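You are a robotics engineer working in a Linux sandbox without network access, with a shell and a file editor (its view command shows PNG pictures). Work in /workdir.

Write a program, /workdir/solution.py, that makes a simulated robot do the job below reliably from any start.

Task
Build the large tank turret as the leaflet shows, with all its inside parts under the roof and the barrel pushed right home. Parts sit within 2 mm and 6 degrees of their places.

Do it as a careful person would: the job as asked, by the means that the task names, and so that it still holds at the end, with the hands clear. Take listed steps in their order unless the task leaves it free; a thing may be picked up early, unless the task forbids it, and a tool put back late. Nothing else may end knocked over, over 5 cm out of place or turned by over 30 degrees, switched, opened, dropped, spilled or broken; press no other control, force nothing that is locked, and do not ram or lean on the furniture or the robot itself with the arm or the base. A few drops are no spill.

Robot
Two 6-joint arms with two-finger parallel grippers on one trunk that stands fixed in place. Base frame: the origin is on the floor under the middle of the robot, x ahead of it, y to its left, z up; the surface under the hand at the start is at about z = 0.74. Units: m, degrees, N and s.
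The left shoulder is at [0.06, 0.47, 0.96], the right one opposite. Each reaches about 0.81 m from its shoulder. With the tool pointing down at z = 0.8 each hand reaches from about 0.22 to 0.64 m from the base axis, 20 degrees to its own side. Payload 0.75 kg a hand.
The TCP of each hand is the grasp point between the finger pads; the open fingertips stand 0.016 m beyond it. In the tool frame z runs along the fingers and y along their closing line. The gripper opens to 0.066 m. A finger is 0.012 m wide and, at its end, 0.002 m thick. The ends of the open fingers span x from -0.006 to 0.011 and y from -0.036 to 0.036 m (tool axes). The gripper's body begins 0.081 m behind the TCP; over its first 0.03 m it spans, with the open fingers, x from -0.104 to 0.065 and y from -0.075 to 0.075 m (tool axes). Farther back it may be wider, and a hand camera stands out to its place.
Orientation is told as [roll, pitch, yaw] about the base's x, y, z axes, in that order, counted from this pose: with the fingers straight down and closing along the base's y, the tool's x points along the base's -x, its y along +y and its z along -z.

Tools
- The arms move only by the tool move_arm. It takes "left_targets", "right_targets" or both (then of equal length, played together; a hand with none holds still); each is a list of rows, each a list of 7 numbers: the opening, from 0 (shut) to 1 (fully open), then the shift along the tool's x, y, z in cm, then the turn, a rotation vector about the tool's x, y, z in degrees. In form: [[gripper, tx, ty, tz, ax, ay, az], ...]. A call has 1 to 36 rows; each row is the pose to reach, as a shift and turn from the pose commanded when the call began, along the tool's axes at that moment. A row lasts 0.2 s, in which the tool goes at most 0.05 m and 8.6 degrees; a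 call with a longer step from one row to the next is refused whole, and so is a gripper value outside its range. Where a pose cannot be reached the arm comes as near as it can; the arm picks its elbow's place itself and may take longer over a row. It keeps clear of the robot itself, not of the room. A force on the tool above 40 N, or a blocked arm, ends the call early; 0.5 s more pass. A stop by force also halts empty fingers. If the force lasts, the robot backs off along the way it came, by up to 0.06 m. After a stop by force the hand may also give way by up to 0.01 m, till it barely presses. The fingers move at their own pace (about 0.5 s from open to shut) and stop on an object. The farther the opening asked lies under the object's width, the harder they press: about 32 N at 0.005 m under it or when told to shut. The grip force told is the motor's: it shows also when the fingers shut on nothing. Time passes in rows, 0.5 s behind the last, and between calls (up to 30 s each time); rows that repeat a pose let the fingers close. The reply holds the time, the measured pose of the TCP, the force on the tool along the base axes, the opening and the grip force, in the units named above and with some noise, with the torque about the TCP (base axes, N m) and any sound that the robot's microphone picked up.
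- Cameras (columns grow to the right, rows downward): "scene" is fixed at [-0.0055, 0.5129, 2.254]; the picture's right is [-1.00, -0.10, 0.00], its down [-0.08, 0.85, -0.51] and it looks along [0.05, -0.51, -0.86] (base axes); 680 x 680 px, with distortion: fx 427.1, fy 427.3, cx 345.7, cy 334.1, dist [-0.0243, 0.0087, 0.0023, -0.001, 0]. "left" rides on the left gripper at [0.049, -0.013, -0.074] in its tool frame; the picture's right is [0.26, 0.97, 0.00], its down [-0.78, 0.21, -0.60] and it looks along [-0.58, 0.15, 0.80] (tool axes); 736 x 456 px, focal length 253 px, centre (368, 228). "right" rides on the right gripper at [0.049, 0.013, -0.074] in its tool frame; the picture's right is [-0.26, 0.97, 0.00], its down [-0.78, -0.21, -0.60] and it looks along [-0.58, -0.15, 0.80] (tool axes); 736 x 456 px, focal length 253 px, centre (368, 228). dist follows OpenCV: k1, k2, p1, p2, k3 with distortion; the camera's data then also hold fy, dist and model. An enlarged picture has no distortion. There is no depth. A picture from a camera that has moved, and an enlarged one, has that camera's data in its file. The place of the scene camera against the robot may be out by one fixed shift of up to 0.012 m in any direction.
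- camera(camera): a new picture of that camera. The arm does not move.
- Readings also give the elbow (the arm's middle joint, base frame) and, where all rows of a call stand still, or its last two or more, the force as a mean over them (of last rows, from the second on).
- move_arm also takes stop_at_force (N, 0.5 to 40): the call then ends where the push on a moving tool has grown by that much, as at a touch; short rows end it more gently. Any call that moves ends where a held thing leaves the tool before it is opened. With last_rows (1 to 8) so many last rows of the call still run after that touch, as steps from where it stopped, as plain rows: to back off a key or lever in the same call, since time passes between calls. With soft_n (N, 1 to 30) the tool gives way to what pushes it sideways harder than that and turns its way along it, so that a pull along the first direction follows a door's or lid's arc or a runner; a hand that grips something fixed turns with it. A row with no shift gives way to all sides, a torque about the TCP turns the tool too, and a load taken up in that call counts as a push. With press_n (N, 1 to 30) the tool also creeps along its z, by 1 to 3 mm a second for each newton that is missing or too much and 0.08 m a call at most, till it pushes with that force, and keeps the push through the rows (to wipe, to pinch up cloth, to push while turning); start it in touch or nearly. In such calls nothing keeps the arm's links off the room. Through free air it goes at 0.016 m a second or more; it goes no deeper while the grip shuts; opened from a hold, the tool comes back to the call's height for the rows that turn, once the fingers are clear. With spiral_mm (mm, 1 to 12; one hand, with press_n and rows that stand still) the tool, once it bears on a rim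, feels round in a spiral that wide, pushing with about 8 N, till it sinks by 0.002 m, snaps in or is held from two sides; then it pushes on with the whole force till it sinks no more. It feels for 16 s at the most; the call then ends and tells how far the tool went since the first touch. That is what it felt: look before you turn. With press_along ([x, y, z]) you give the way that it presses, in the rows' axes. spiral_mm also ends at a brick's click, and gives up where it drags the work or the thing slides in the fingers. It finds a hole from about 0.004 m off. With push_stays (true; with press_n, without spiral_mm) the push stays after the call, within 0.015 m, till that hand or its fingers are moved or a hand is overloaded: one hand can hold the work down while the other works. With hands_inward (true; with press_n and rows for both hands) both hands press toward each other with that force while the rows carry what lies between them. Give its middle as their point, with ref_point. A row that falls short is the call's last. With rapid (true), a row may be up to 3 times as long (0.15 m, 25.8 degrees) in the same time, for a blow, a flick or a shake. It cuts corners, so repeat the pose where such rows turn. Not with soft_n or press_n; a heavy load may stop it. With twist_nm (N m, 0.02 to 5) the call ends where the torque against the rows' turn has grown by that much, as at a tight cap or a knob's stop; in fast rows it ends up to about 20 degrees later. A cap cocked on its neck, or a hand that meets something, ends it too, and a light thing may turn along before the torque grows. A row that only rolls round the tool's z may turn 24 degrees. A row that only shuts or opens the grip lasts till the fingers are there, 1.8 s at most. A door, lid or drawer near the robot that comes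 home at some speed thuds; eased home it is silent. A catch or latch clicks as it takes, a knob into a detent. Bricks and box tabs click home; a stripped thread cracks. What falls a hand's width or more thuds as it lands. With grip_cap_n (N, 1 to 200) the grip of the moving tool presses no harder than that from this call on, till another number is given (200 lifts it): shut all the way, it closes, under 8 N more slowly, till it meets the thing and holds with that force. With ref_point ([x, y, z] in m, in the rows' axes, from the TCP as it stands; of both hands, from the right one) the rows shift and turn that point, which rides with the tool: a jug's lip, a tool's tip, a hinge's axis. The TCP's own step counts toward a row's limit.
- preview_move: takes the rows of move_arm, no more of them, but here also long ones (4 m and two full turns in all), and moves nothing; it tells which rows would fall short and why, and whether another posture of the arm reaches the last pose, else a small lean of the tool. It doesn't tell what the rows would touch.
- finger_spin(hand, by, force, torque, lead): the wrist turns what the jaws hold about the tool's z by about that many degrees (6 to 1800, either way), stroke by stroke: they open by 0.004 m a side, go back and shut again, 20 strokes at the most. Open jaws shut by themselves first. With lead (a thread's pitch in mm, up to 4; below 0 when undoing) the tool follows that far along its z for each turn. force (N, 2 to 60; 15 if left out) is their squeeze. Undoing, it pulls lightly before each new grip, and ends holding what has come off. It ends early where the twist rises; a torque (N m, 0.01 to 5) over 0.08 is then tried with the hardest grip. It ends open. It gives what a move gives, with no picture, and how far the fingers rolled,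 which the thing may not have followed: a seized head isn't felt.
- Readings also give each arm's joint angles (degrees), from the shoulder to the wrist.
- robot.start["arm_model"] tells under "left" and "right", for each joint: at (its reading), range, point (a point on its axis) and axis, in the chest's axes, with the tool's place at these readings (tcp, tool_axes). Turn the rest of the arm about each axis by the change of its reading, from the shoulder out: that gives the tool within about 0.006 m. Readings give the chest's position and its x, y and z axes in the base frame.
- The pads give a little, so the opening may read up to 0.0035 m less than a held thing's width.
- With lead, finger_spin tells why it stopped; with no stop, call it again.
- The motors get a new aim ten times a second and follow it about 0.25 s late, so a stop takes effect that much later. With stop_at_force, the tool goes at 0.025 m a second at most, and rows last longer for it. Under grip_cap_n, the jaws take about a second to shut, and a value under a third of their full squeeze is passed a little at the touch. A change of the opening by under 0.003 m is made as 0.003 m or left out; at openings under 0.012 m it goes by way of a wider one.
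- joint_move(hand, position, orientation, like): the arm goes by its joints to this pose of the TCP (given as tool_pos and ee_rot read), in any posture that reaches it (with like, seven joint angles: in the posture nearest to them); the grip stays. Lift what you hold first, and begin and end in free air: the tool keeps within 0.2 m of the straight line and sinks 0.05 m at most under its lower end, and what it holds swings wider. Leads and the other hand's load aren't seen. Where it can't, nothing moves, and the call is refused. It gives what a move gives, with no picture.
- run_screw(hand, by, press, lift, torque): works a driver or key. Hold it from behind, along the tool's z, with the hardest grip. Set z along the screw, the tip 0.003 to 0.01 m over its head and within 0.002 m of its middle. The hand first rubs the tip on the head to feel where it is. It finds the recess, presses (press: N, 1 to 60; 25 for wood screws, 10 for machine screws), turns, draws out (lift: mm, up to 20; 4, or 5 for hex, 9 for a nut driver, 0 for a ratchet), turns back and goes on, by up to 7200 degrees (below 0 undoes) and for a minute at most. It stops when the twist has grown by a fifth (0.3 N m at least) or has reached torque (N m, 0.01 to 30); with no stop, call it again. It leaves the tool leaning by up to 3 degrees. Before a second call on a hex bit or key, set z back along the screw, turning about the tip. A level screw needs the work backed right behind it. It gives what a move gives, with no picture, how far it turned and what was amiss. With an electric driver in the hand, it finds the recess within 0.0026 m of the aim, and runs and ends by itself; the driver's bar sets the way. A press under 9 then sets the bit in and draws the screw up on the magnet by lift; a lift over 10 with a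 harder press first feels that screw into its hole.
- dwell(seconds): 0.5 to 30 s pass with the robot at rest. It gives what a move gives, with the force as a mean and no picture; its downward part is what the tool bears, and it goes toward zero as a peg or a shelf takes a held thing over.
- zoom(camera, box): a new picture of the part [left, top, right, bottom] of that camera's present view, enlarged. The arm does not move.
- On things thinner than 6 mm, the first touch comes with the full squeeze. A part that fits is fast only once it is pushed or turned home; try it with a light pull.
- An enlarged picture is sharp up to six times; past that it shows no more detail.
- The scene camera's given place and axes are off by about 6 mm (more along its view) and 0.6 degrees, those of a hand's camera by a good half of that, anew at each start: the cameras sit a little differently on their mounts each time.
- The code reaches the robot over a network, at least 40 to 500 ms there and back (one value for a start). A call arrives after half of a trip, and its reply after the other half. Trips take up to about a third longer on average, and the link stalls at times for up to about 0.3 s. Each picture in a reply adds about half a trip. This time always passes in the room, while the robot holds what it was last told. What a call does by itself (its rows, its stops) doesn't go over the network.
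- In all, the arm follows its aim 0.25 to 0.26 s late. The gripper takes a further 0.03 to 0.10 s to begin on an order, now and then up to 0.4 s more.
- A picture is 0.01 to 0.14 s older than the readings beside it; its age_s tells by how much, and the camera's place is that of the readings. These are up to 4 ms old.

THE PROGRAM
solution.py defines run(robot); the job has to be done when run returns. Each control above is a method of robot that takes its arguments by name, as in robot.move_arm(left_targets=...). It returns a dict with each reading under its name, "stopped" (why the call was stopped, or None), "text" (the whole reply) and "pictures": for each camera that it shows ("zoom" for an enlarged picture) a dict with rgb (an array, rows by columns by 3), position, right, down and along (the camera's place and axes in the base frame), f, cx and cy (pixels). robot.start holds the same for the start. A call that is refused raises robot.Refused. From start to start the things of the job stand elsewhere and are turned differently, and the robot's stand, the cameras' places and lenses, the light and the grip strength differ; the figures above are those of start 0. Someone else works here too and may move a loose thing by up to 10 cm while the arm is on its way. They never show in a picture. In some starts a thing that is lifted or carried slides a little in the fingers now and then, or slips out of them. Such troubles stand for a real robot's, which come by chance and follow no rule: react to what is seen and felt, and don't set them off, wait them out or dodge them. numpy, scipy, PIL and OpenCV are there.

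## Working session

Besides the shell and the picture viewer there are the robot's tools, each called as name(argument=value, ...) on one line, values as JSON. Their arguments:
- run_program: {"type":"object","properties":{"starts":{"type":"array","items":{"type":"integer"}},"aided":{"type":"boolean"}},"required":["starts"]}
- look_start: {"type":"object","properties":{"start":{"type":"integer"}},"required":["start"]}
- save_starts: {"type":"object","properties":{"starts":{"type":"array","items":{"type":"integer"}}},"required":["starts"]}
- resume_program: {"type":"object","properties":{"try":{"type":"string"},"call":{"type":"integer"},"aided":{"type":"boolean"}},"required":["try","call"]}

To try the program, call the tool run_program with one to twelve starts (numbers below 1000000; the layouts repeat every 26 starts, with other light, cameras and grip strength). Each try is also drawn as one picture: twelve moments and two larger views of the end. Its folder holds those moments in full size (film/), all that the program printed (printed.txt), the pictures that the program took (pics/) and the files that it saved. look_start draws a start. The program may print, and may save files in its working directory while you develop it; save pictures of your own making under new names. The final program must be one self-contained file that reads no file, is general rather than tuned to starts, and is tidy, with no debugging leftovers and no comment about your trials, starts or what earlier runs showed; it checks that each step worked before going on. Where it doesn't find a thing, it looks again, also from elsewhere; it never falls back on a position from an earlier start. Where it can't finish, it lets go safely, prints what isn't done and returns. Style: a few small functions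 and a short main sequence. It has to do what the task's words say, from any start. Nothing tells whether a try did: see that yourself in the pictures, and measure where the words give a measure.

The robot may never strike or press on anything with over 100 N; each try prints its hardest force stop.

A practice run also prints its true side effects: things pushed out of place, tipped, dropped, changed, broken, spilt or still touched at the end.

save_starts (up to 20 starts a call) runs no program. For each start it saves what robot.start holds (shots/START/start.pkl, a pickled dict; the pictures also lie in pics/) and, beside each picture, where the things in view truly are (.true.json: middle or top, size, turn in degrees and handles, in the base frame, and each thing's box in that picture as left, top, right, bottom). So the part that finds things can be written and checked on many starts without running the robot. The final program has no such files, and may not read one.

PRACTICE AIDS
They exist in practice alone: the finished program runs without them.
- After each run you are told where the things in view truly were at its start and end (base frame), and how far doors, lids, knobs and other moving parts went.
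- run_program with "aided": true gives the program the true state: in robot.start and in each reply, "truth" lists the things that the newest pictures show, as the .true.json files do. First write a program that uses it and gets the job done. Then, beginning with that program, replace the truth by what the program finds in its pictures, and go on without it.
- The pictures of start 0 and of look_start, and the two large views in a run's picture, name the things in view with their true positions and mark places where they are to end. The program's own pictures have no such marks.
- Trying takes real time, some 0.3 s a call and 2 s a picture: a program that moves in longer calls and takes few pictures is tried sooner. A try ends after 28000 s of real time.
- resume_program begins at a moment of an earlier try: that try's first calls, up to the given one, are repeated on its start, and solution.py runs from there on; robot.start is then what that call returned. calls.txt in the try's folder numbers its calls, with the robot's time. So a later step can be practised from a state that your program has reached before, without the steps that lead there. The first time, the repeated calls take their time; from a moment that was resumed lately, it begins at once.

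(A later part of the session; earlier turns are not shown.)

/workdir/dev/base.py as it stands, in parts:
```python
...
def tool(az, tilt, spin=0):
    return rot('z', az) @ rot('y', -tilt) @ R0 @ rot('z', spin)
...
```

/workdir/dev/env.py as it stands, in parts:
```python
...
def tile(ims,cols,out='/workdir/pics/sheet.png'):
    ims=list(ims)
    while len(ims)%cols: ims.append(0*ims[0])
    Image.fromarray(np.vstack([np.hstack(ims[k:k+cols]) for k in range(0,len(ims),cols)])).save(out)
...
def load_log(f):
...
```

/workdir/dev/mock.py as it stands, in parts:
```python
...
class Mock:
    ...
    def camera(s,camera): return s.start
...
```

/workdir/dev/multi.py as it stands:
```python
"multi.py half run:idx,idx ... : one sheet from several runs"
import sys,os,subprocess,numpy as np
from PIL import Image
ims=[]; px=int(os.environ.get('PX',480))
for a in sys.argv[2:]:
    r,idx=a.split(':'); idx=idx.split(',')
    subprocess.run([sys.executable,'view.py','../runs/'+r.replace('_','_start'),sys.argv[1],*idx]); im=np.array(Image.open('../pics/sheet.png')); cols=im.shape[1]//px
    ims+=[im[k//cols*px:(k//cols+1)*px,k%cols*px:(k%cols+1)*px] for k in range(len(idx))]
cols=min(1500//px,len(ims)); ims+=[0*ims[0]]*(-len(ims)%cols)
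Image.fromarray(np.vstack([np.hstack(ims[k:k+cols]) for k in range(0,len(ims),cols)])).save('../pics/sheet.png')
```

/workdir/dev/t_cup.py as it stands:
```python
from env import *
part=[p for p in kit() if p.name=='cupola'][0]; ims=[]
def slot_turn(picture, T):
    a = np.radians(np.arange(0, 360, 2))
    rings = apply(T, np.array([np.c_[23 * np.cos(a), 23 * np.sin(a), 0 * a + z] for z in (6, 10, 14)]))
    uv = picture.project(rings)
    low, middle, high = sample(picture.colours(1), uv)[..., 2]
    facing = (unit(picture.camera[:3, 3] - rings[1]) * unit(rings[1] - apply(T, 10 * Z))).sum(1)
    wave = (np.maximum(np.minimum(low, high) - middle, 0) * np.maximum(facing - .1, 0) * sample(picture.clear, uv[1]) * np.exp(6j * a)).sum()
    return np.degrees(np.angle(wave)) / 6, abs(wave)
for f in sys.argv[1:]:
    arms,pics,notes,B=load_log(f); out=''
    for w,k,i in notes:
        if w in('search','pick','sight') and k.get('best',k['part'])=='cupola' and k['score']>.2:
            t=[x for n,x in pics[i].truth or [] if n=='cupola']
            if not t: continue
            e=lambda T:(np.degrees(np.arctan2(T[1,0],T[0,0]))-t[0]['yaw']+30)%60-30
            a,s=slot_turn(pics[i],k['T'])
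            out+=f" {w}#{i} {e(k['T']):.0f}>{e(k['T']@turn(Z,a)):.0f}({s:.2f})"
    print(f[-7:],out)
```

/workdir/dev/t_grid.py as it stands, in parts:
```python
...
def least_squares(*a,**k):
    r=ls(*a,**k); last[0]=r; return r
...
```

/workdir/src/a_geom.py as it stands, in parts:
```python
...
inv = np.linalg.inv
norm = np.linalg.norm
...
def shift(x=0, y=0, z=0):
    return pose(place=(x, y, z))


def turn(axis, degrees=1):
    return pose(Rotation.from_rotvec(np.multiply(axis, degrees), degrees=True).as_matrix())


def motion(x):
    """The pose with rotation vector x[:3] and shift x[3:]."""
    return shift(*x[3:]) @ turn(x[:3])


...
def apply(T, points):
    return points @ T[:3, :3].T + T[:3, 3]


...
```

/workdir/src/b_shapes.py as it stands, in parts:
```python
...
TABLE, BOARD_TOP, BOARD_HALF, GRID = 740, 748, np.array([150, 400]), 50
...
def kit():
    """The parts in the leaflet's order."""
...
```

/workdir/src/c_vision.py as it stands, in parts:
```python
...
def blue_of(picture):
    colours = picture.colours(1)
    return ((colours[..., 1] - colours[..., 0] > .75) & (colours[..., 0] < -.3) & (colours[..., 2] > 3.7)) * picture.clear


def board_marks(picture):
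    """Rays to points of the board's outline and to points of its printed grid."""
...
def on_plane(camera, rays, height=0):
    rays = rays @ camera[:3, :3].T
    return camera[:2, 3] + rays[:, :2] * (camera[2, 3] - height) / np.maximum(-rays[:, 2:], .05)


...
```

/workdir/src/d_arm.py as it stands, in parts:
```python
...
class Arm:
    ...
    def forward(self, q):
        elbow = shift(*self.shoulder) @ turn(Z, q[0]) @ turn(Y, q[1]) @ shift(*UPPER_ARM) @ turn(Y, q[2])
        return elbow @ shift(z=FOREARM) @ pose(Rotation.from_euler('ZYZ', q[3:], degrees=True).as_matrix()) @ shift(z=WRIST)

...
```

View /workdir/pics/sheet.png

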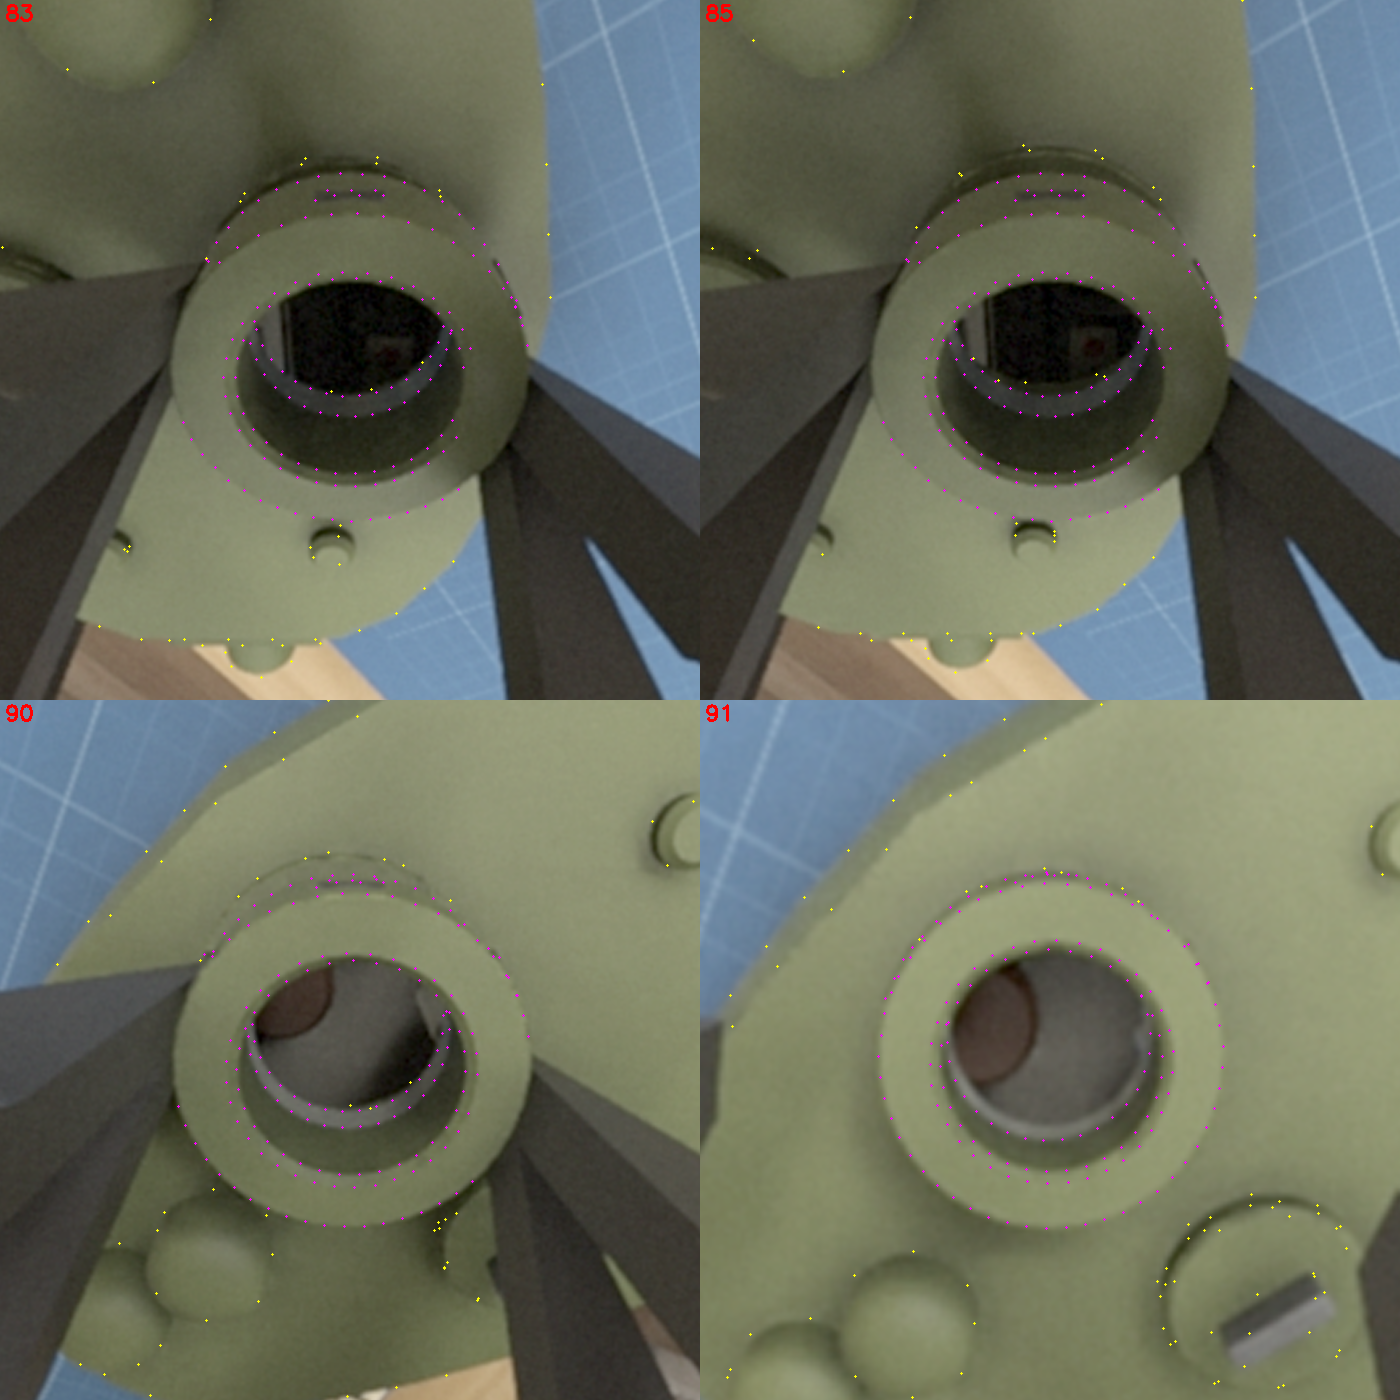

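```bash
cd /workdir/dev; PX=490 N=1500 python3 multi.py 130 033_12:98,99,100,101,116,120,121,139,140; python3 - <<'E'
from env import *
arms,pics,notes,B=load_log('../runs/033_start12')
K={p.name:p for p in kit()}
for w,k,i in notes:
    if 97<=i and w in('pick','sight','check','watch','search'):
        n=k.get('part','shell'); t=[(np.array(x['centre'])*1000,x['tilt'],x['yaw']) for m,x in pics[i].truth or [] if m==n]
        est=apply(k['T'],K[n].mesh.middle)
        print(w,i,n,pics[i].arm.side[0],est.round(1),'err',(est-t[0][0]).round(1) if t else '', 'yaw',round(np.degrees(np.arctan2(k['T'][1,0],k['T'][0,0]))), t and t[0][1:],round(k['score'],2), pics[i].tool[:3,3].round(), [(np.array(x['centre'])*1000,x['tilt']) for m,x in pics[i].truth or [] if m=='mantlet'])
    if 97<=i and w in('shove',): print('   ',k)
E
```

```text
watch 97 shell l [445.4 203.5 772.3] err [-3.6  2.5 -0.7] yaw -119 (0, -120.0) 0.43 [474. 197. 899.] [(array([397., 111., 775.]), 1)]
check 97 wide hatch l [472.1 195.6 824.3] err [-3.9  2.6 -0.7] yaw 1 (0, 55.0) 0.3 [474. 197. 899.] [(array([397., 111., 775.]), 1)]
pick 98 barrel r [ 422.8 -161.3  763.7] err [-0.2  1.7 -0.3] yaw 85 (0, -90.0) 0.86 [ 422. -113.  826.] [(array([397., 111., 775.]), 1)]
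watch 99 shell l [446.  202.9 773.1] err [-4.   1.9  0.1] yaw -118 (0, -120.0) 0.28 [501. 302. 834.] [(array([397., 110., 775.]), 1)]
sight 100 barrel r [320.4 -19.4 772.3] err [-4.6  1.6  5.3] yaw 107 (4, -120.0) 0.61 [345.  24. 785.] [(array([397., 110., 775.]), 1)]
watch 100 shell r [463.9 226.3 772.9] err [14.9 25.3 -0.1] yaw -121 (0, -120.0) 0.29 [345.  24. 785.] [(array([397., 110., 775.]), 1)]
sight 101 barrel r [335.1   9.9 764.9] err [-3.9  2.9  6.9] yaw 54 (6, -122.0) 0.72 [360.  51. 779.] [(array([406., 123., 775.]), 0)]
watch 101 shell r [470.5 239.8 773.6] err [15.5 24.8  0.6] yaw -116 (0, -118.0) 0.25 [360.  51. 779.] [(array([406., 123., 775.]), 0)]
search 116 shell l [444.5 222.1 772.4] err [-5.5  3.1 -0.6] yaw -105 (0, -114.0) 0.2 [470. 231. 898.] [(array([405., 123., 798.]), 11)]
search 117 shell l [445.  220.4 773.4] err [-5.   1.4  0.4] yaw -113 (0, -114.0) 0.39 [466. 208. 898.] [(array([405., 123., 798.]), 11)]
pick 118 barrel r [ 423.1 -161.6  763.6] err [-0.9  2.4 -0.4] yaw 85 (0, -90.0) 0.87 [ 422. -112.  829.] [(array([405., 123., 798.]), 11)]
watch 119 shell l [446.  220.6 773.4] err [-4.   1.6  0.4] yaw -113 (0, -114.0) 0.31 [490. 323. 835.] [(array([405., 123., 798.]), 11)]
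sight 120 barrel r [343.2 -13.8 774.7] err [-3.8  1.2  2.7] yaw -26 (10, -114.0) 0.62 [360.  32. 786.] [(array([405., 123., 798.]), 11)]
watch 120 shell r [447.3 226.2 774. ] err [-2.7  8.2  1. ] yaw -113 (0, -114.0) 0.29 [360.  32. 786.] [(array([405., 123., 798.]), 11)]
sight 121 barrel r [347.9   1.5 777.1] err [-4.1  0.5  5.1] yaw -23 (10, -114.0) 0.64 [365.  47. 789.] [(array([405., 123., 798.]), 11)]
watch 121 shell r [450.  230.4 772.9] err [-0.  12.4 -0.1] yaw -113 (0, -114.0) 0.2 [365.  47. 789.] [(array([405., 123., 798.]), 11)]
search 136 shell l [445. 221. 774.] err [-5.  2.  1.] yaw -113 (0, -114.0) 0.41 [467. 229. 899.] [(array([405., 123., 794.]), 32)]
pick 137 barrel r [ 422.9 -161.5  763.7] err [-1.1  0.5 -0.3] yaw 92 (0, -90.0) 0.85 [ 445. -113.  821.] [(array([405., 123., 794.]), 32)]
watch 138 shell l [446.3 221.  773.3] err [-3.7  2.   0.3] yaw -113 (0, -114.0) 0.3 [491. 325. 837.] [(array([405., 123., 794.]), 32)]
sight 139 barrel r [344.5 -16.6 771.6] err [-4.5 -1.6  0.6] yaw -23 (22, -114.0) 0.61 [363.  27. 784.] [(array([405., 123., 794.]), 32)]
watch 139 shell r [446.3 225.5 773.2] err [-3.7  6.5  0.2] yaw -113 (0, -114.0) 0.42 [363.  27. 784.] [(array([405., 123., 794.]), 32)]
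sight 140 barrel r [349.6  -1.7 773.4] err [-4.4  0.3  2.4] yaw -24 (21, -114.0) 0.64 [368.  42. 785.] [(array([405., 123., 794.]), 32)]
watch 140 shell r [446.9 228.1 772.8] err [-3.1  9.1 -0.2] yaw -113 (0, -114.0) 0.24 [368.  42. 785.] [(array([405., 123., 794.]), 32)]
search 155 shell l [445.6 221.2 773.4] err [-4.4  2.2  0.4] yaw -112 (0, -114.0) 0.46 [465. 227. 898.] [(array([407., 124., 793.]), 39)]
pick 156 barrel r [ 424.1 -155.4  763.8] err [-0.9  3.6 -0.2] yaw 96 (0, -90.0) 0.85 [ 414. -113.  824.] [(array([407., 124., 793.]), 39)]
```

View /workdir/pics/sheet.png

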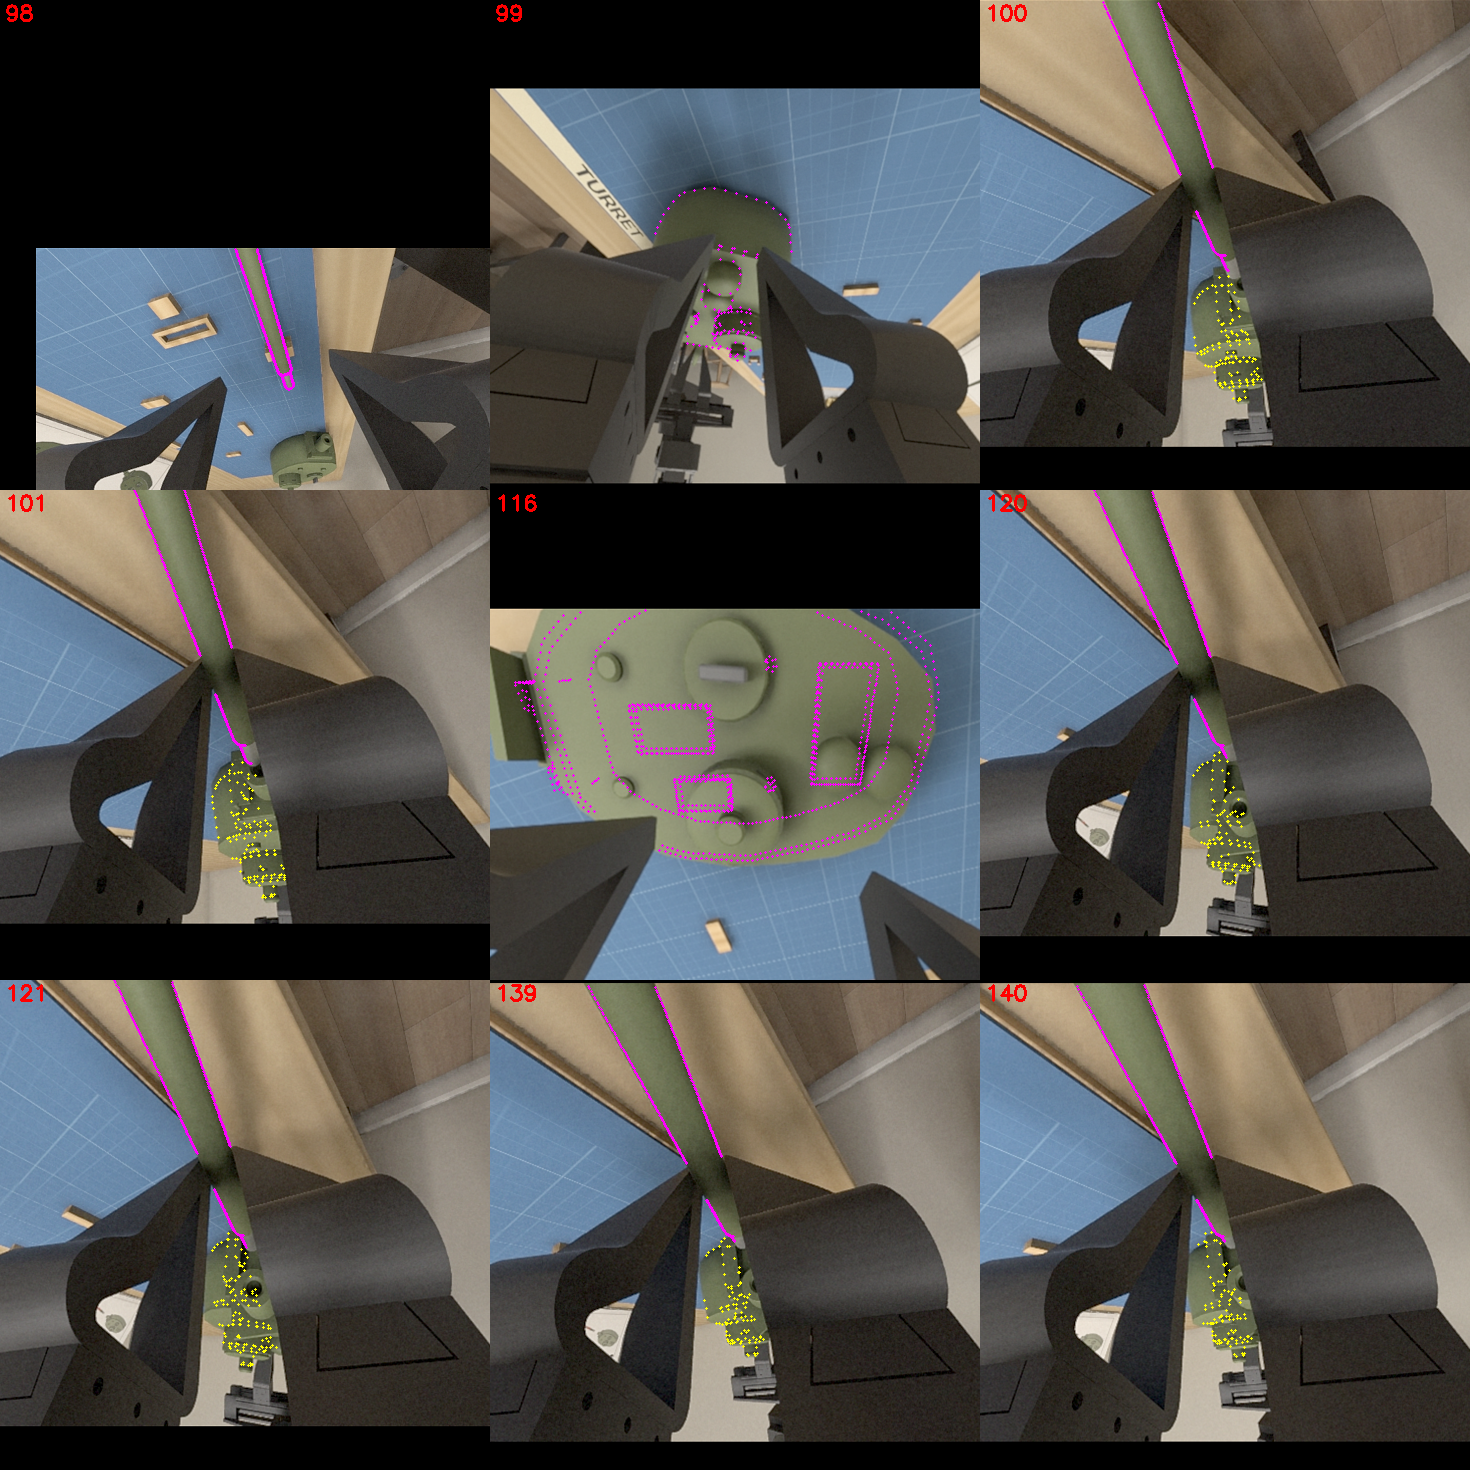

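```bash
cd /workdir/dev; cat > t_flex.py <<'E'
"camera pose errors against the board, and whether gravity terms explain them"
from env import *
def lever(q):
    a=np.radians(q); s1=np.sin(a[1]+np.arctan2(60,300)); s2=np.sin(a[1]+a[2])
    t=np.sin(a[1]+a[2])*np.cos(a[4])+np.cos(a[1]+a[2])*np.cos(a[3])*np.sin(a[4])
    return s1,s2,t
for f in sys.argv[1:]:
    arms,pics,notes,B=load_log(f)
    wide=[p for i,p in enumerate(pics) if p.focus<300 and blue_of(p).mean()>.07]
    M=[board_marks(p) for p in wide]
    rows=[]
    for p,(rim,lines) in zip(wide,M):
        def misses(x,spread):
            cam=inv(B)@shift(*p.tool[:3,3])@motion(x)@shift(*-p.tool[:3,3])@p.camera
            ok=(lines@cam[:3,:3].T)[:,2]/norm(lines,axis=1)<-.45
            off=(on_plane(cam,lines)+GRID/2)%GRID-GRID/2; m=off[np.arange(len(off)),np.abs(off).argmin(1)]*ok0
            m=np.r_[m,((np.abs(on_plane(cam,rim))-BOARD_HALF).max(1))[::4]]
            return np.r_[.5*m/np.hypot(m,spread),x/[1,1,1,4,4,4]]
        ok0=(lines@p.camera[:3,:3].T)[:,2]/norm(lines,axis=1)<-.45
        x=np.zeros(6)
        for s in (4,2,1): r=least_squares(misses,x,args=(s,),max_nfev=15); x=r.x
        good=(np.abs(r.fun[:len(ok0)][ok0])<.3).mean()
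        rows.append((p.arm.side,pics.index(p),p.readings,p.tool,x,good,ok0.sum()))
    pickle.dump(rows,open('/tmp/flex_'+f.split('/')[-1]+'.pkl','wb'))
    if os.environ.get('V'):
        for s,i,q,T,x,g,n in rows: print(s[0],i,T[:3,3].round(),q.round(),x.round(1),round(g,2),n)
E
V=1 python3 t_flex.py ../runs/033_start12 | awk 'NR<=48 || (NR>68 && NR<80)' | cut -c1-170
```

```text
l 1 [391. 342. 972.] [-24.  -4. 112.   5.  60. -26.] [-0.3  0.1 -0.2  0.9  1.9 -1.1] 0.66 738
l 2 [473. 310. 970.] [-25.   5. 105.   9.  45. -20.] [-0.4 -0.  -0.   0.7  1.  -2.1] 0.57 595
l 3 [457. 111. 965.] [-50.  28.  71.  21.  66. -56.] [-0.1  0.2 -0.   0.7  0.7  0.2] 0.68 1220
l 5 [399. 135. 911.] [-39.  35.  71. -13.  83.  54.] [-0.4  0.1 -0.2  0.3  1.6  0.6] 0.66 1068
l 6 [392. 262. 909.] [ -30.   23.   90.   -3.   82. -100.] [ 0.   0.  -0.3  0.8  0.4 -0.7] 0.83 691
r 8 [ 404. -340.  972.] [ 23.  -4. 113.  -5.  60.  26.] [-0.3 -0.4  0.  -1.4  1.6  0.5] 0.51 869
r 9 [ 483. -295.  974.] [ 25.   5. 105.  -9.  45.  20.] [-0.2 -0.3 -0.1 -1.   1.2 -0.3] 0.62 640
r 10 [457. -94. 974.] [ 50.  27.  72. -21.  66.  56.] [-0.6 -0.3  0.  -0.7  1.9 -2.6] 0.64 940
r 12 [ 400. -130.  895.] [ 40.  35.  71.  13.  83. -54.] [-0.1 -0.1 -0.  -0.2  0.2 -0.5] 0.65 1292
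r 13 [ 404. -259.  899.] [31. 23. 90.  3. 81. 99.] [-0.2  0.3 -0.2  0.4  0.7  0.7] 0.64 760
l 27 [494. 376. 791.] [-15.  33.  97.   5.  47. -73.] [-0.4  0.5 -0.2  1.3  0.1 -2.1] 0.56 1126
l 29 [472. 340. 791.] [-20.  31. 100.   5.  47.  22.] [-0.3  0.3 -0.2  0.8  0.  -1.8] 0.56 1295
l 30 [533.  48. 840.] [ -35.   58.   44.  -29.   63. -119.] [-0.3  0.7 -0.6  1.   1.2 -0.3] 0.76 1169
l 33 [464. 249. 836.] [-42.  33.  90.  33.  62.  66.] [-0.5  0.3 -0.1  1.7  0.2 -0.9] 0.66 1034
l 34 [463. 251. 789.] [-42.  39.  90.  34.  57.  61.] [-0.4  0.4 -0.1  1.5 -0.4 -1. ] 0.61 1285
l 35 [464. 248. 836.] [-39.  34.  87.  26.  63.  70.] [-0.4  0.3 -0.2  1.7  0.1 -1.1] 0.67 1182
l 37 [457. 169. 841.] [-41.  28.  95.   9.  39. -13.] [-0.4  0.3 -0.2  1.4 -0.3 -0.8] 0.54 730
l 38 [460. 169. 796.] [-41.  34.  96.  11.  32. -15.] [-0.6  0.1 -0.1  0.4 -0.  -0.8] 0.55 361
l 39 [466. 164. 841.] [-40.  29.  94.   9.  38. -13.] [-0.4  0.2 -0.2  1.1 -0.  -0.5] 0.55 828
l 41 [479. 206. 842.] [-36.  31.  89.   8.  50. -16.] [-0.3  0.2 -0.3  1.4 -0.  -0.9] 0.56 935
l 42 [476. 206. 800.] [-36.  35.  91.   8.  43. -18.] [-0.4  0.2 -0.2  1.3 -0.6 -1.2] 0.69 376
l 43 [474. 206. 835.] [-36.  31.  90.   8.  48. -17.] [-0.4  0.1 -0.2  1.3  0.2 -1. ] 0.56 871
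l 45 [424. 233. 840.] [-35.  26.  98.   5.  54.   5.] [-0.4  0.1 -0.4  1.2  0.5 -1. ] 0.52 743
l 46 [424. 235. 800.] [-35.  31.  99.   5.  48.   5.] [-0.5  0.2 -0.3  0.9 -0.1 -0.8] 0.56 862
l 47 [424. 234. 836.] [-36.  27.  98.   6.  54.   4.] [-0.5  0.1 -0.2  1.6  0.3 -1.2] 0.57 810
l 49 [429. 189. 844.] [-37.  30.  91.  -3.  57. -92.] [-0.2  0.5 -0.2  1.9  0.3 -0.5] 0.74 811
l 50 [428. 191. 797.] [-36.  35.  93.  -4.  50. -91.] [-0.3  0.3 -0.2  1.8 -0.2 -0.6] 0.66 661
l 51 [430. 191. 839.] [-37.  31.  91.  -3.  56. -92.] [-0.2  0.4 -0.2  1.9 -0.2 -0.5] 0.74 687
r 53 [415.  -7. 798.] [ 45.  45.  76.  32.  43. 118.] [-0.3 -0.  -0.2  2.9 -1.7 -2. ] 0.54 1408
l 55 [384. 105. 836.] [-51.  35.  83.   5.  60.  69.] [-0.4  0.2 -0.   0.9 -0.3  0.1] 0.75 993
l 56 [385. 106. 824.] [-51.  36.  84.   6.  58.  69.] [-0.4  0.2  0.   0.9 -0.   0.1] 0.75 945
l 57 [383. 108. 836.] [-51.  35.  83.   6.  59.  69.] [-0.4  0.4 -0.1  0.9  0.3  1.2] 0.71 1040
l 59 [594. 384. 816.] [-12.  47.  65.   6.  65. -90.] [-0.5  0.5 -0.3  2.7 -0.2 -2.7] 0.41 885
l 60 [437. 214. 829.] [ -37.   31.   92.    6.   55. -105.] [-0.   0.3 -0.1  2.1 -0.4 -1.2] 0.7 497
l 61 [437. 214. 819.] [ -37.   32.   92.    6.   54. -106.] [-0.1  0.5 -0.1  2.3 -0.1 -0.8] 0.71 519
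l 62 [440. 210. 862.] [ -37.   28.   89.    6.   60. -106.] [-0.1  0.5 -0.2  2.2  0.1 -0.8] 0.68 649
r 65 [406.   2. 781.] [ 58.  59.  47. -14.  72. -93.] [-0.5  0.  -0.1  1.4 -1.4 -3. ] 0.57 1735
l 67 [411. 213. 843.] [-42.  27.  97.  15.  56.  73.] [-0.4  0.3 -0.   1.3  0.1 -0.9] 0.69 818
l 68 [412. 214. 836.] [-42.  28.  97.  15.  56.  73.] [-0.5  0.4 -0.   1.7  0.  -0.7] 0.67 809
l 69 [412. 214. 838.] [-42.  27.  97.  15.  56.  73.] [-0.3  0.1  0.   1.1 -0.4 -1.1] 0.68 813
l 70 [410. 215. 835.] [-42.  27.  97.  15.  56.  72.] [-0.5  0.2 -0.   1.6 -0.4 -0.7] 0.68 798
l 71 [411. 215. 833.] [-42.  28.  97.  15.  55.  73.] [-0.4  0.4 -0.   1.4 -0.1 -1. ] 0.69 796
l 72 [414. 213. 835.] [-42.  28.  96.  15.  55.  73.] [-0.5  0.3  0.   1.1 -0.1 -1.1] 0.68 812
l 73 [412. 215. 835.] [-42.  27.  97.  15.  55.  73.] [-0.3  0.1 -0.   0.7 -0.1 -1.2] 0.67 792
l 75 [414. 214. 844.] [-42.  27.  96.  15.  57.  73.] [-0.4  0.3  0.1  1.  -0.1 -1.1] 0.69 838
l 76 [414. 214. 834.] [-41.  30.  93.  12.  59.  73.] [-0.4  0.3 -0.1  1.6  0.2 -1.4] 0.69 790
l 77 [419. 210. 879.] [-41.  26.  90.  12.  66.  74.] [-0.6  0.2 -0.3  1.3  1.6 -1. ] 0.57 884
r 79 [412.   3. 782.] [ 49.  50.  67.  13.  49. 151.] [-0.4  0.  -0.2  2.  -1.4 -2.3] 0.48 1409
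l 106 [272. 156. 971.] [-58.   6. 100.   5.  71. -26.] [-0.3  0.  -0.2  0.1  1.2  0.3] 0.51 380
l 107 [388. 174. 899.] [-39.  28.  84.  -8.  75.  77.] [-0.2  0.3 -0.1  0.7  0.4  0.9] 0.65 682
r 110 [ 386. -386.  970.] [ 15.  -9. 119.   1.  59.  -2.] [-0.1 -0.3 -0.  -2.1  1.4  0.6] 0.35 605
r 111 [ 466. -346.  972.] [ 17.  -1. 112.  -1.  43.  -8.] [-0.  -0.4 -0.1 -2.   1.1  0. ] 0.64 916
r 112 [ 444. -143.  968.] [ 46.  18.  86. -16.  60.  35.] [-0.4 -0.3  0.  -1.8  0.7 -2.3] 0.63 1301
r 113 [ 276. -154.  970.] [ 54.   6. 100.   4.  74.  25.] [-0.3 -0.2 -0.1 -2.1  1.2 -1.8] 0.44 465
r 114 [ 386. -177.  899.] [ 34.  26.  85.  17.  79. -79.] [-0.2 -0.1 -0.3 -0.7  0.3  0.1] 0.69 1098
r 115 [ 386. -305.  899.] [ 24.  17. 100.   6.  78.  75.] [-0.2 -0.1 -0.3 -1.2  1.3  0.6] 0.6 687
r 118 [ 422. -112.  829.] [ 38.  33.  89.  22.  49. -63.] [-0.2 -0.3 -0.3 -0.  -1.2 -0.7] 0.59 1403
l 119 [490. 323. 835.] [-13.  32.  90. -16.  61. 113.] [-0.7  0.4 -0.2  1.5  1.1 -1.6] 0.74 1404
r 120 [360.  32. 786.] [60. 47. 72. -7. 45.  0.] [-0.4 -0.3 -0.3  0.6 -1.7 -2.5] 0.52 710
```

```bash
cd /workdir/dev; cat > t_flex.py <<'E'
"fit joint offsets with and without gravity terms to all wide pictures of a run"
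from env import *
def terms(arm,q):
    T=arm.forward(q); a=np.radians(q); s1=np.sin(a[1]+np.arctan2(60,300)); s2=np.sin(a[1]+a[2])
    ax5=(turn(Z,q[0])@turn(Y,q[1]+q[2])@turn(Z,q[3]))[:3,1]; ax4=(turn(Z,q[0])@turn(Y,q[1]+q[2]))[:3,2]
    tq=np.cross(T[:3,2],-Z)
    G=np.zeros((6,5)); G[1,0]=s1-.6; G[1,1]=s2-.85; G[2,2]=s2-.85; G[4,3]=tq@ax5; G[3,4]=tq@ax4
    return G
for f in sys.argv[1:]:
    arms,pics,notes,B=load_log(f)
    wide=[]
    for i,p in enumerate(pics):
        if p.focus<300 and blue_of(p).mean()>.1 and all(q.arm is not p.arm or np.abs(q.readings-p.readings).max()>8 for q in wide): p.i=i; wide.append(p)
    M=[board_marks(p) for p in wide]
    M=[(rim[::4],lines[(lines@p.camera[:3,:3].T)[:,2]/norm(lines,axis=1)<-.45][::2]) for p,(rim,lines) in zip(wide,M)]
    G=[terms(p.arm,p.readings) for p in wide]
    out=f[-11:]+f' n={len(wide)}'
    for flex in (0,1):
        doubt=np.r_[np.tile([3]*6+[.4]*6,2),10,50,50,.5,[2*flex+1e-4]*5]
        def cams(x):
            board=B@motion([0,0,*x[24:28]])
            for p,g in zip(wide,G):
                y=x[12*(p.arm.side=='right'):][:12]
                yield board,p.arm.forward(p.readings+p.arm.offsets+y[:6]+g@x[28:]),motion(y[6:])@p.arm.mount
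        def misses(x,spread):
            o=[x/doubt]
            for (board,T,m),(rim,lines) in zip(cams(x),M):
                cam=inv(board)@T@m; off=(on_plane(cam,lines)+GRID/2)%GRID-GRID/2
                miss=np.r_[(np.abs(on_plane(cam,rim))-BOARD_HALF).max(1),off[np.arange(len(off)),np.abs(off).argmin(1)]]
                o.append(.5*miss/np.hypot(miss,spread))
            return np.concatenate(o)
        x=np.zeros(33); c0=(misses(x,1)**2).sum()
        for s in (3,1): r=least_squares(misses,x,x_scale=doubt,args=(s,),max_nfev=12,ftol=1e-4); x=r.x
        dz={s:[((inv(b)@T)-(inv(B)@p.tool))[2,3] for (b,T,m),p in zip(cams(x),wide) if p.tool[2,3]<850 and p.arm.side==s] for s in('left','right')}
        out+=f' | {c0:.0f}>{2*r.cost:.0f} '+' '.join(f"{s[0]} {min(v):.1f}..{max(v):.1f}" for s,v in dz.items() if v)+(f' k={x[28:].round(1)}' if flex else '')
    print(out,flush=True)
E
(python3 t_flex.py ../runs/033_start{12,0,1,4,7} &  python3 t_flex.py ../runs/033_start{8,10,25,9,22}; wait) 2>&1 | cut -c1-200
```

```text
/033_start8 n=41 | 3215>2846 l -1.1..-0.4 r -1.8..-0.9 | 3215>2824 l -1.5..-0.2 r -1.5..-0.5 k=[ 0.2  0.2 -0.2  0.1 -0. ]
033_start12 n=54 | 4216>3821 l -1.0..-0.8 r -2.3..-1.2 | 4216>3763 l -1.1..-0.3 r -1.8..-1.0 k=[ 0.1 -1.5  1.6 -0.   0.2]
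033_start10 n=47 | 4203>3740 l -1.3..-0.7 r -2.3..-1.8 | 4203>3700 l -1.2..-0.4 r -1.7..-1.1 k=[ 0.3 -0.3  0.1  0.2  0.2]
/033_start0 n=35 | 2448>2293 l -1.1..-0.5 r -0.1..-0.0 | 2448>2287 l -1.0..-0.4 r -0.2..0.0 k=[-0.1  0.1 -0.1 -0.   0.1]
/033_start1 n=32 | 2527>2241 l -1.9..-0.8 r -2.3..-1.4 | 2527>2225 l -1.5..-1.0 r -2.2..-1.3 k=[ 0.2 -0.7  0.5  0.   0.1]
033_start25 n=34 | 3413>2875 l -1.2..-0.1 r -1.5..-1.2 | 3413>2846 l -1.0..0.3 r -1.0..-0.6 k=[ 0.2 -0.4  0.6  0.2  0. ]
/033_start4 n=31 | 2899>2500 l -1.1..-0.2 r -2.2..-1.4 | 2899>2471 l -0.8..-0.5 r -2.0..-1.4 k=[ 0.3 -0.8  0.5 -0.1  0.2]
/033_start9 n=38 | 2395>2277 l -1.4..-0.6 r -0.1..-0.1 | 2395>2258 l -1.1..-0.7 r -0.1..-0.1 k=[ 0.1 -0.6  0.7 -0.1  0.2]
/033_start7 n=31 | 2098>1881 l -1.2..-0.6 r -1.1..-0.6 | 2098>1858 l -0.9..-0.6 r -0.8..-0.3 k=[ 0.2 -0.9  1.   0.   0.1]
033_start22 n=47 | 3270>3068 l -0.3..-0.1 r -1.1..-0.9 | 3270>3030 l -0.5..0.8 r -1.2..-0.8 k=[ 0.  -1.   0.9  0.   0.2]
```

```bash
cd /workdir/dev; cat > t_bar2.py <<'E'
from env import *
K={p.name:p for p in kit()}
for f in sys.argv[1:]:
    arms,pics,notes,B=load_log(f); on=False; out=f[-11:]; n=0
    for w,k,i in notes:
        if w=='part': on=k['part']=='barrel'
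        if not on or n>3: continue
        if w in('sight','watch') and pics[i].arm.side=='right':
            m=k.get('part','shell'); t=[np.array(x['centre'])*1000 for q,x in pics[i].truth or [] if q==m]
            if w=='sight' and abs(k['T'][2,3]-775)>12: continue
            n+=1
            R=last[:3,:3]; est=apply(k['T'],K[m].mesh.middle)
            if w=='sight': out+=f"\n    #{i} lean{np.degrees(np.arccos(-pics[i].tool[2,2])):.0f} barrel err {((est-t[0])@R).round(1) if t else ''} pitch {np.degrees(np.arcsin(k['T'][2,2])):.1f} (was {np.degrees(np.arcsin(k['was'][2,2])):.1f}) s{k['score']:.2f}"
            else: out+=f"  turret err {((est-t[0])@R).round(1) if t else ''} moved {((k['T']-k['was'])[:3,3]@R).round(1)} s{k['score']:.2f}"
        elif w=='watch': last=k['T']
    print(out)
E
python3 t_bar2.py ../runs/033_start{12,0,1,4,7,8,10,25} ../runs/031_start{13,21,2,6,19}
```

```text
033_start12
    #100 lean17 barrel err [ 0.7 -4.8  5.3] pitch -0.3 (was -0.3) s0.61  turret err [-29.3   1.3  -0.2] moved [-28.8   5.1  -0.4] s0.29
    #101 lean14 barrel err [-0.8 -4.8  6.9] pitch -3.4 (was 2.0) s0.72  turret err [-29.2   2.1   0.5] moved [-15.   -0.8   0.6] s0.25
/033_start0
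    #95 lean18 barrel err [ 2.2  6.  -1.2] pitch 0.2 (was 0.3) s0.78  turret err [ 0.7  5.4 -0.7] moved [ 1.1 -0.6 -0.6] s0.38
    #96 lean18 barrel err [ 1.8  6.2 -0.6] pitch 0.1 (was 0.1) s0.73  turret err [-1.2  5.5 -0.4] moved [-1.9  0.2  0.3] s0.41
/033_start1
    #83 lean18 barrel err [ 7.3 -3.6 -0.8] pitch 0.2 (was 0.2) s0.80  turret err [ 1.3  1.5 -0.4] moved [-3.7  1.5 -1.1] s0.35
    #84 lean18 barrel err [ 7.1 -3.3  0.3] pitch 0.1 (was 0.1) s0.79  turret err [ 1.   1.9 -0.5] moved [-0.2  0.4 -0. ] s0.38
/033_start4
    #85 lean12 barrel err [-1.4  4.3 -1.6] pitch -0.1 (was -0.0) s0.88  turret err [-3.5  3.7 -0.8] moved [-3.4  0.9  0. ] s0.37
    #86 lean13 barrel err [-1.8  4.4 -0.1] pitch 0.1 (was 0.1) s0.85  turret err [-7.7  4.7 -0.4] moved [-4.3  0.9  0.4] s0.35
/033_start7
    #83 lean16 barrel err [-2.6  1.6 -1.4] pitch -0.4 (was -0.4) s0.67  turret err [-6.8 -1.2 -1.3] moved [-3.  -2.1 -0.6] s0.34
    #84 lean16 barrel err [-2.4  1.2 -1.4] pitch 0.1 (was 0.2) s0.69  turret err [-7.5 -0.7 -1.5] moved [-0.7  0.5 -0.2] s0.35
/033_start8
    #98 lean7 barrel err [ 6.6 -8.2  5.1] pitch -7.8 (was 0.5) s0.77  turret err [-0.1 -5.1 -0.6] moved [-2.3 -0.2 -0.4] s0.42
    #99 lean3 barrel err [ 4.5 -8.6  5.8] pitch 0.2 (was 0.2) s0.74  turret err [-2.2 -4.1  0.7] moved [-2.2  1.1  1.3] s0.31
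033_start10
    #101 lean8 barrel err [-2.2 -0.9 -1.2] pitch -0.0 (was 0.1) s0.80  turret err [-4.8 -1.7 -0.8] moved [-3.2 -0.6 -0.3] s0.38
    #102 lean7 barrel err [-2.8 -0.9 -0.1] pitch 0.1 (was 0.2) s0.79  turret err [-6.9 -0.6 -0. ] moved [-2.1  1.3  0.8] s0.32
033_start25
    #85 lean13 barrel err [-1.3 -1.6 -0.8] pitch 0.1 (was 0.1) s0.81  turret err [-3.7 -2.5 -1.8] moved [-2.   1.1 -1. ] s0.30
    #86 lean12 barrel err [-1.9 -1.1 -1.1] pitch 0.4 (was 0.4) s0.81  turret err [-5.5 -1.9 -1.1] moved [-1.9  0.6  0.7] s0.33
031_start13
    #83 lean13 barrel err [-1.8 -5.4 -1.1] pitch -0.4 (was -0.4) s0.86  turret err [-2.7 -6.4 -0.2] moved [-1.8 -1.6  0.5] s0.39
    #84 lean13 barrel err [-1.  -5.1 -0.8] pitch 0.3 (was 0.3) s0.86  turret err [-4.  -5.9 -0. ] moved [-1.4  0.5  0.1] s0.37
031_start21
    #79 lean16 barrel err [ 0.5 -0.3 -0.6] pitch 0.0 (was -0.1) s0.86  turret err [-2.8 -0.1 -0.7] moved [-2.1 -0.6 -0.9] s0.36
    #80 lean16 barrel err [ 1.1 -1.  -0.7] pitch 0.2 (was 0.1) s0.84  turret err [-3.   0.3 -0.3] moved [-0.2  0.4  0.4] s0.36
/031_start2
    #82 lean8 barrel err [ 1.8 -0.4  0.3] pitch -0.2 (was -0.1) s0.72  turret err [-2.4 -0.4 -0.3] moved [-3.4 -1.1 -0.5] s0.36
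    #83 lean8 barrel err [ 3.1 -0.8 -0.7] pitch 0.1 (was 0.2) s0.71  turret err [ 0.1 -0.6 -0.2] moved [ 2.4 -0.2  0.1] s0.36
/031_start6
    #98 lean17 barrel err [ 0.1  0.3 -0.1] pitch -0.4 (was -0.4) s0.53  turret err [-6.   2.1  0.1] moved [-7.   2.1 -0.4] s0.33
    #99 lean16 barrel err [1.2 0.8 0.8] pitch 0.1 (was 0.2) s0.55  turret err [-3.7  2.7 -0.1] moved [ 2.3  0.7 -0.2] s0.37
031_start19
    #105 lean16 barrel err [-2.5  2.7  0.5] pitch 0.0 (was 0.0) s0.57  turret err [-3.9  0.4 -1. ] moved [ 2.2  0.7 -2.1] s0.35
    #106 lean16 barrel err [-4.3  2.4  2. ] pitch 0.1 (was 0.1) s0.56  turret err [-5.2  0.1  0.3] moved [-1.3 -0.2  1.2] s0.34
```

```bash
cd /workdir/dev; python3 t_cup.py ../runs/033_start{12,0,1,4,7,8,10,25} | cut -c1-260; ALL=1 python3 judge.py ../runs/033_start{12,0,1,4,7,8,10,25} | grep -o "^033[a-z_0-9]*\|cupol[^t]*t[0-9]*" | paste - -
```

```text
start12  search#19 -4>-4(0.00) pick#78 1>1(0.00) sight#79 1>1(0.00) pick#80 1>26(0.00) sight#81 1>2(0.43) sight#82 1>2(0.42) sight#83 1>2(0.33) sight#84 1>1(0.34) sight#85 1>2(0.34) sight#86 1>1(0.32) sight#87 1>2(0.34) pick#88 1>1(0.00) sight#89 1>2(0.02) sig
_start0  search#18 -0>-0(0.00) pick#81 0>0(0.00) sight#82 -0>-0(0.00) pick#83 -0>-0(0.00) sight#84 -0>-0(0.00) sight#85 -1>-1(0.00)
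_start1  search#18 19>19(0.00) pick#69 22>22(0.00) sight#70 23>23(0.00) pick#71 20>-29(0.00) sight#72 20>0(0.32) sight#73 19>-1(0.29)
_start4  search#17 21>21(0.00) pick#71 0>0(0.10) sight#72 0>1(0.08) pick#73 -5>21(0.00) sight#74 -2>1(0.65) sight#75 -3>1(0.47)
_start7  search#18 23>23(0.00) pick#69 21>21(0.00) sight#70 21>4(0.01) pick#71 28>26(0.00) sight#72 28>-0(0.12) sight#73 28>0(0.21)
_start8  search#18 -1>-1(0.00) pick#84 0>0(0.00) sight#85 1>20(0.00) pick#86 2>2(0.00) sight#87 1>24(0.00) sight#88 1>22(0.00)
start10  search#18 19>19(0.00) pick#87 27>27(0.00) sight#88 28>1(0.05) pick#89 25>25(0.00) sight#90 26>25(0.03) sight#91 25>-23(0.03)
start25  search#18 -23>-23(0.00) pick#71 -25>-25(0.00) sight#72 -25>-7(0.00) pick#73 -26>-1(0.00) sight#74 -26>-1(0.60) sight#75 -26>-0(0.63)
033_start12	cupol [-1 0 0] y0 t0
033_start0	cupol [0 -1 0] y0 t0
033_start1	cupol [1 -2 0] y-27 t0
033_start4	cupol [0 0 0] y2 t0
033_start7	cupol [1 -1 0] y28 t0
033_start8	cupol [0 0 0] y0 t0
033_start10	cupol [0 -1 0] y-26 t0
033_start25	cupol [1 -2 0] y26 t0
```

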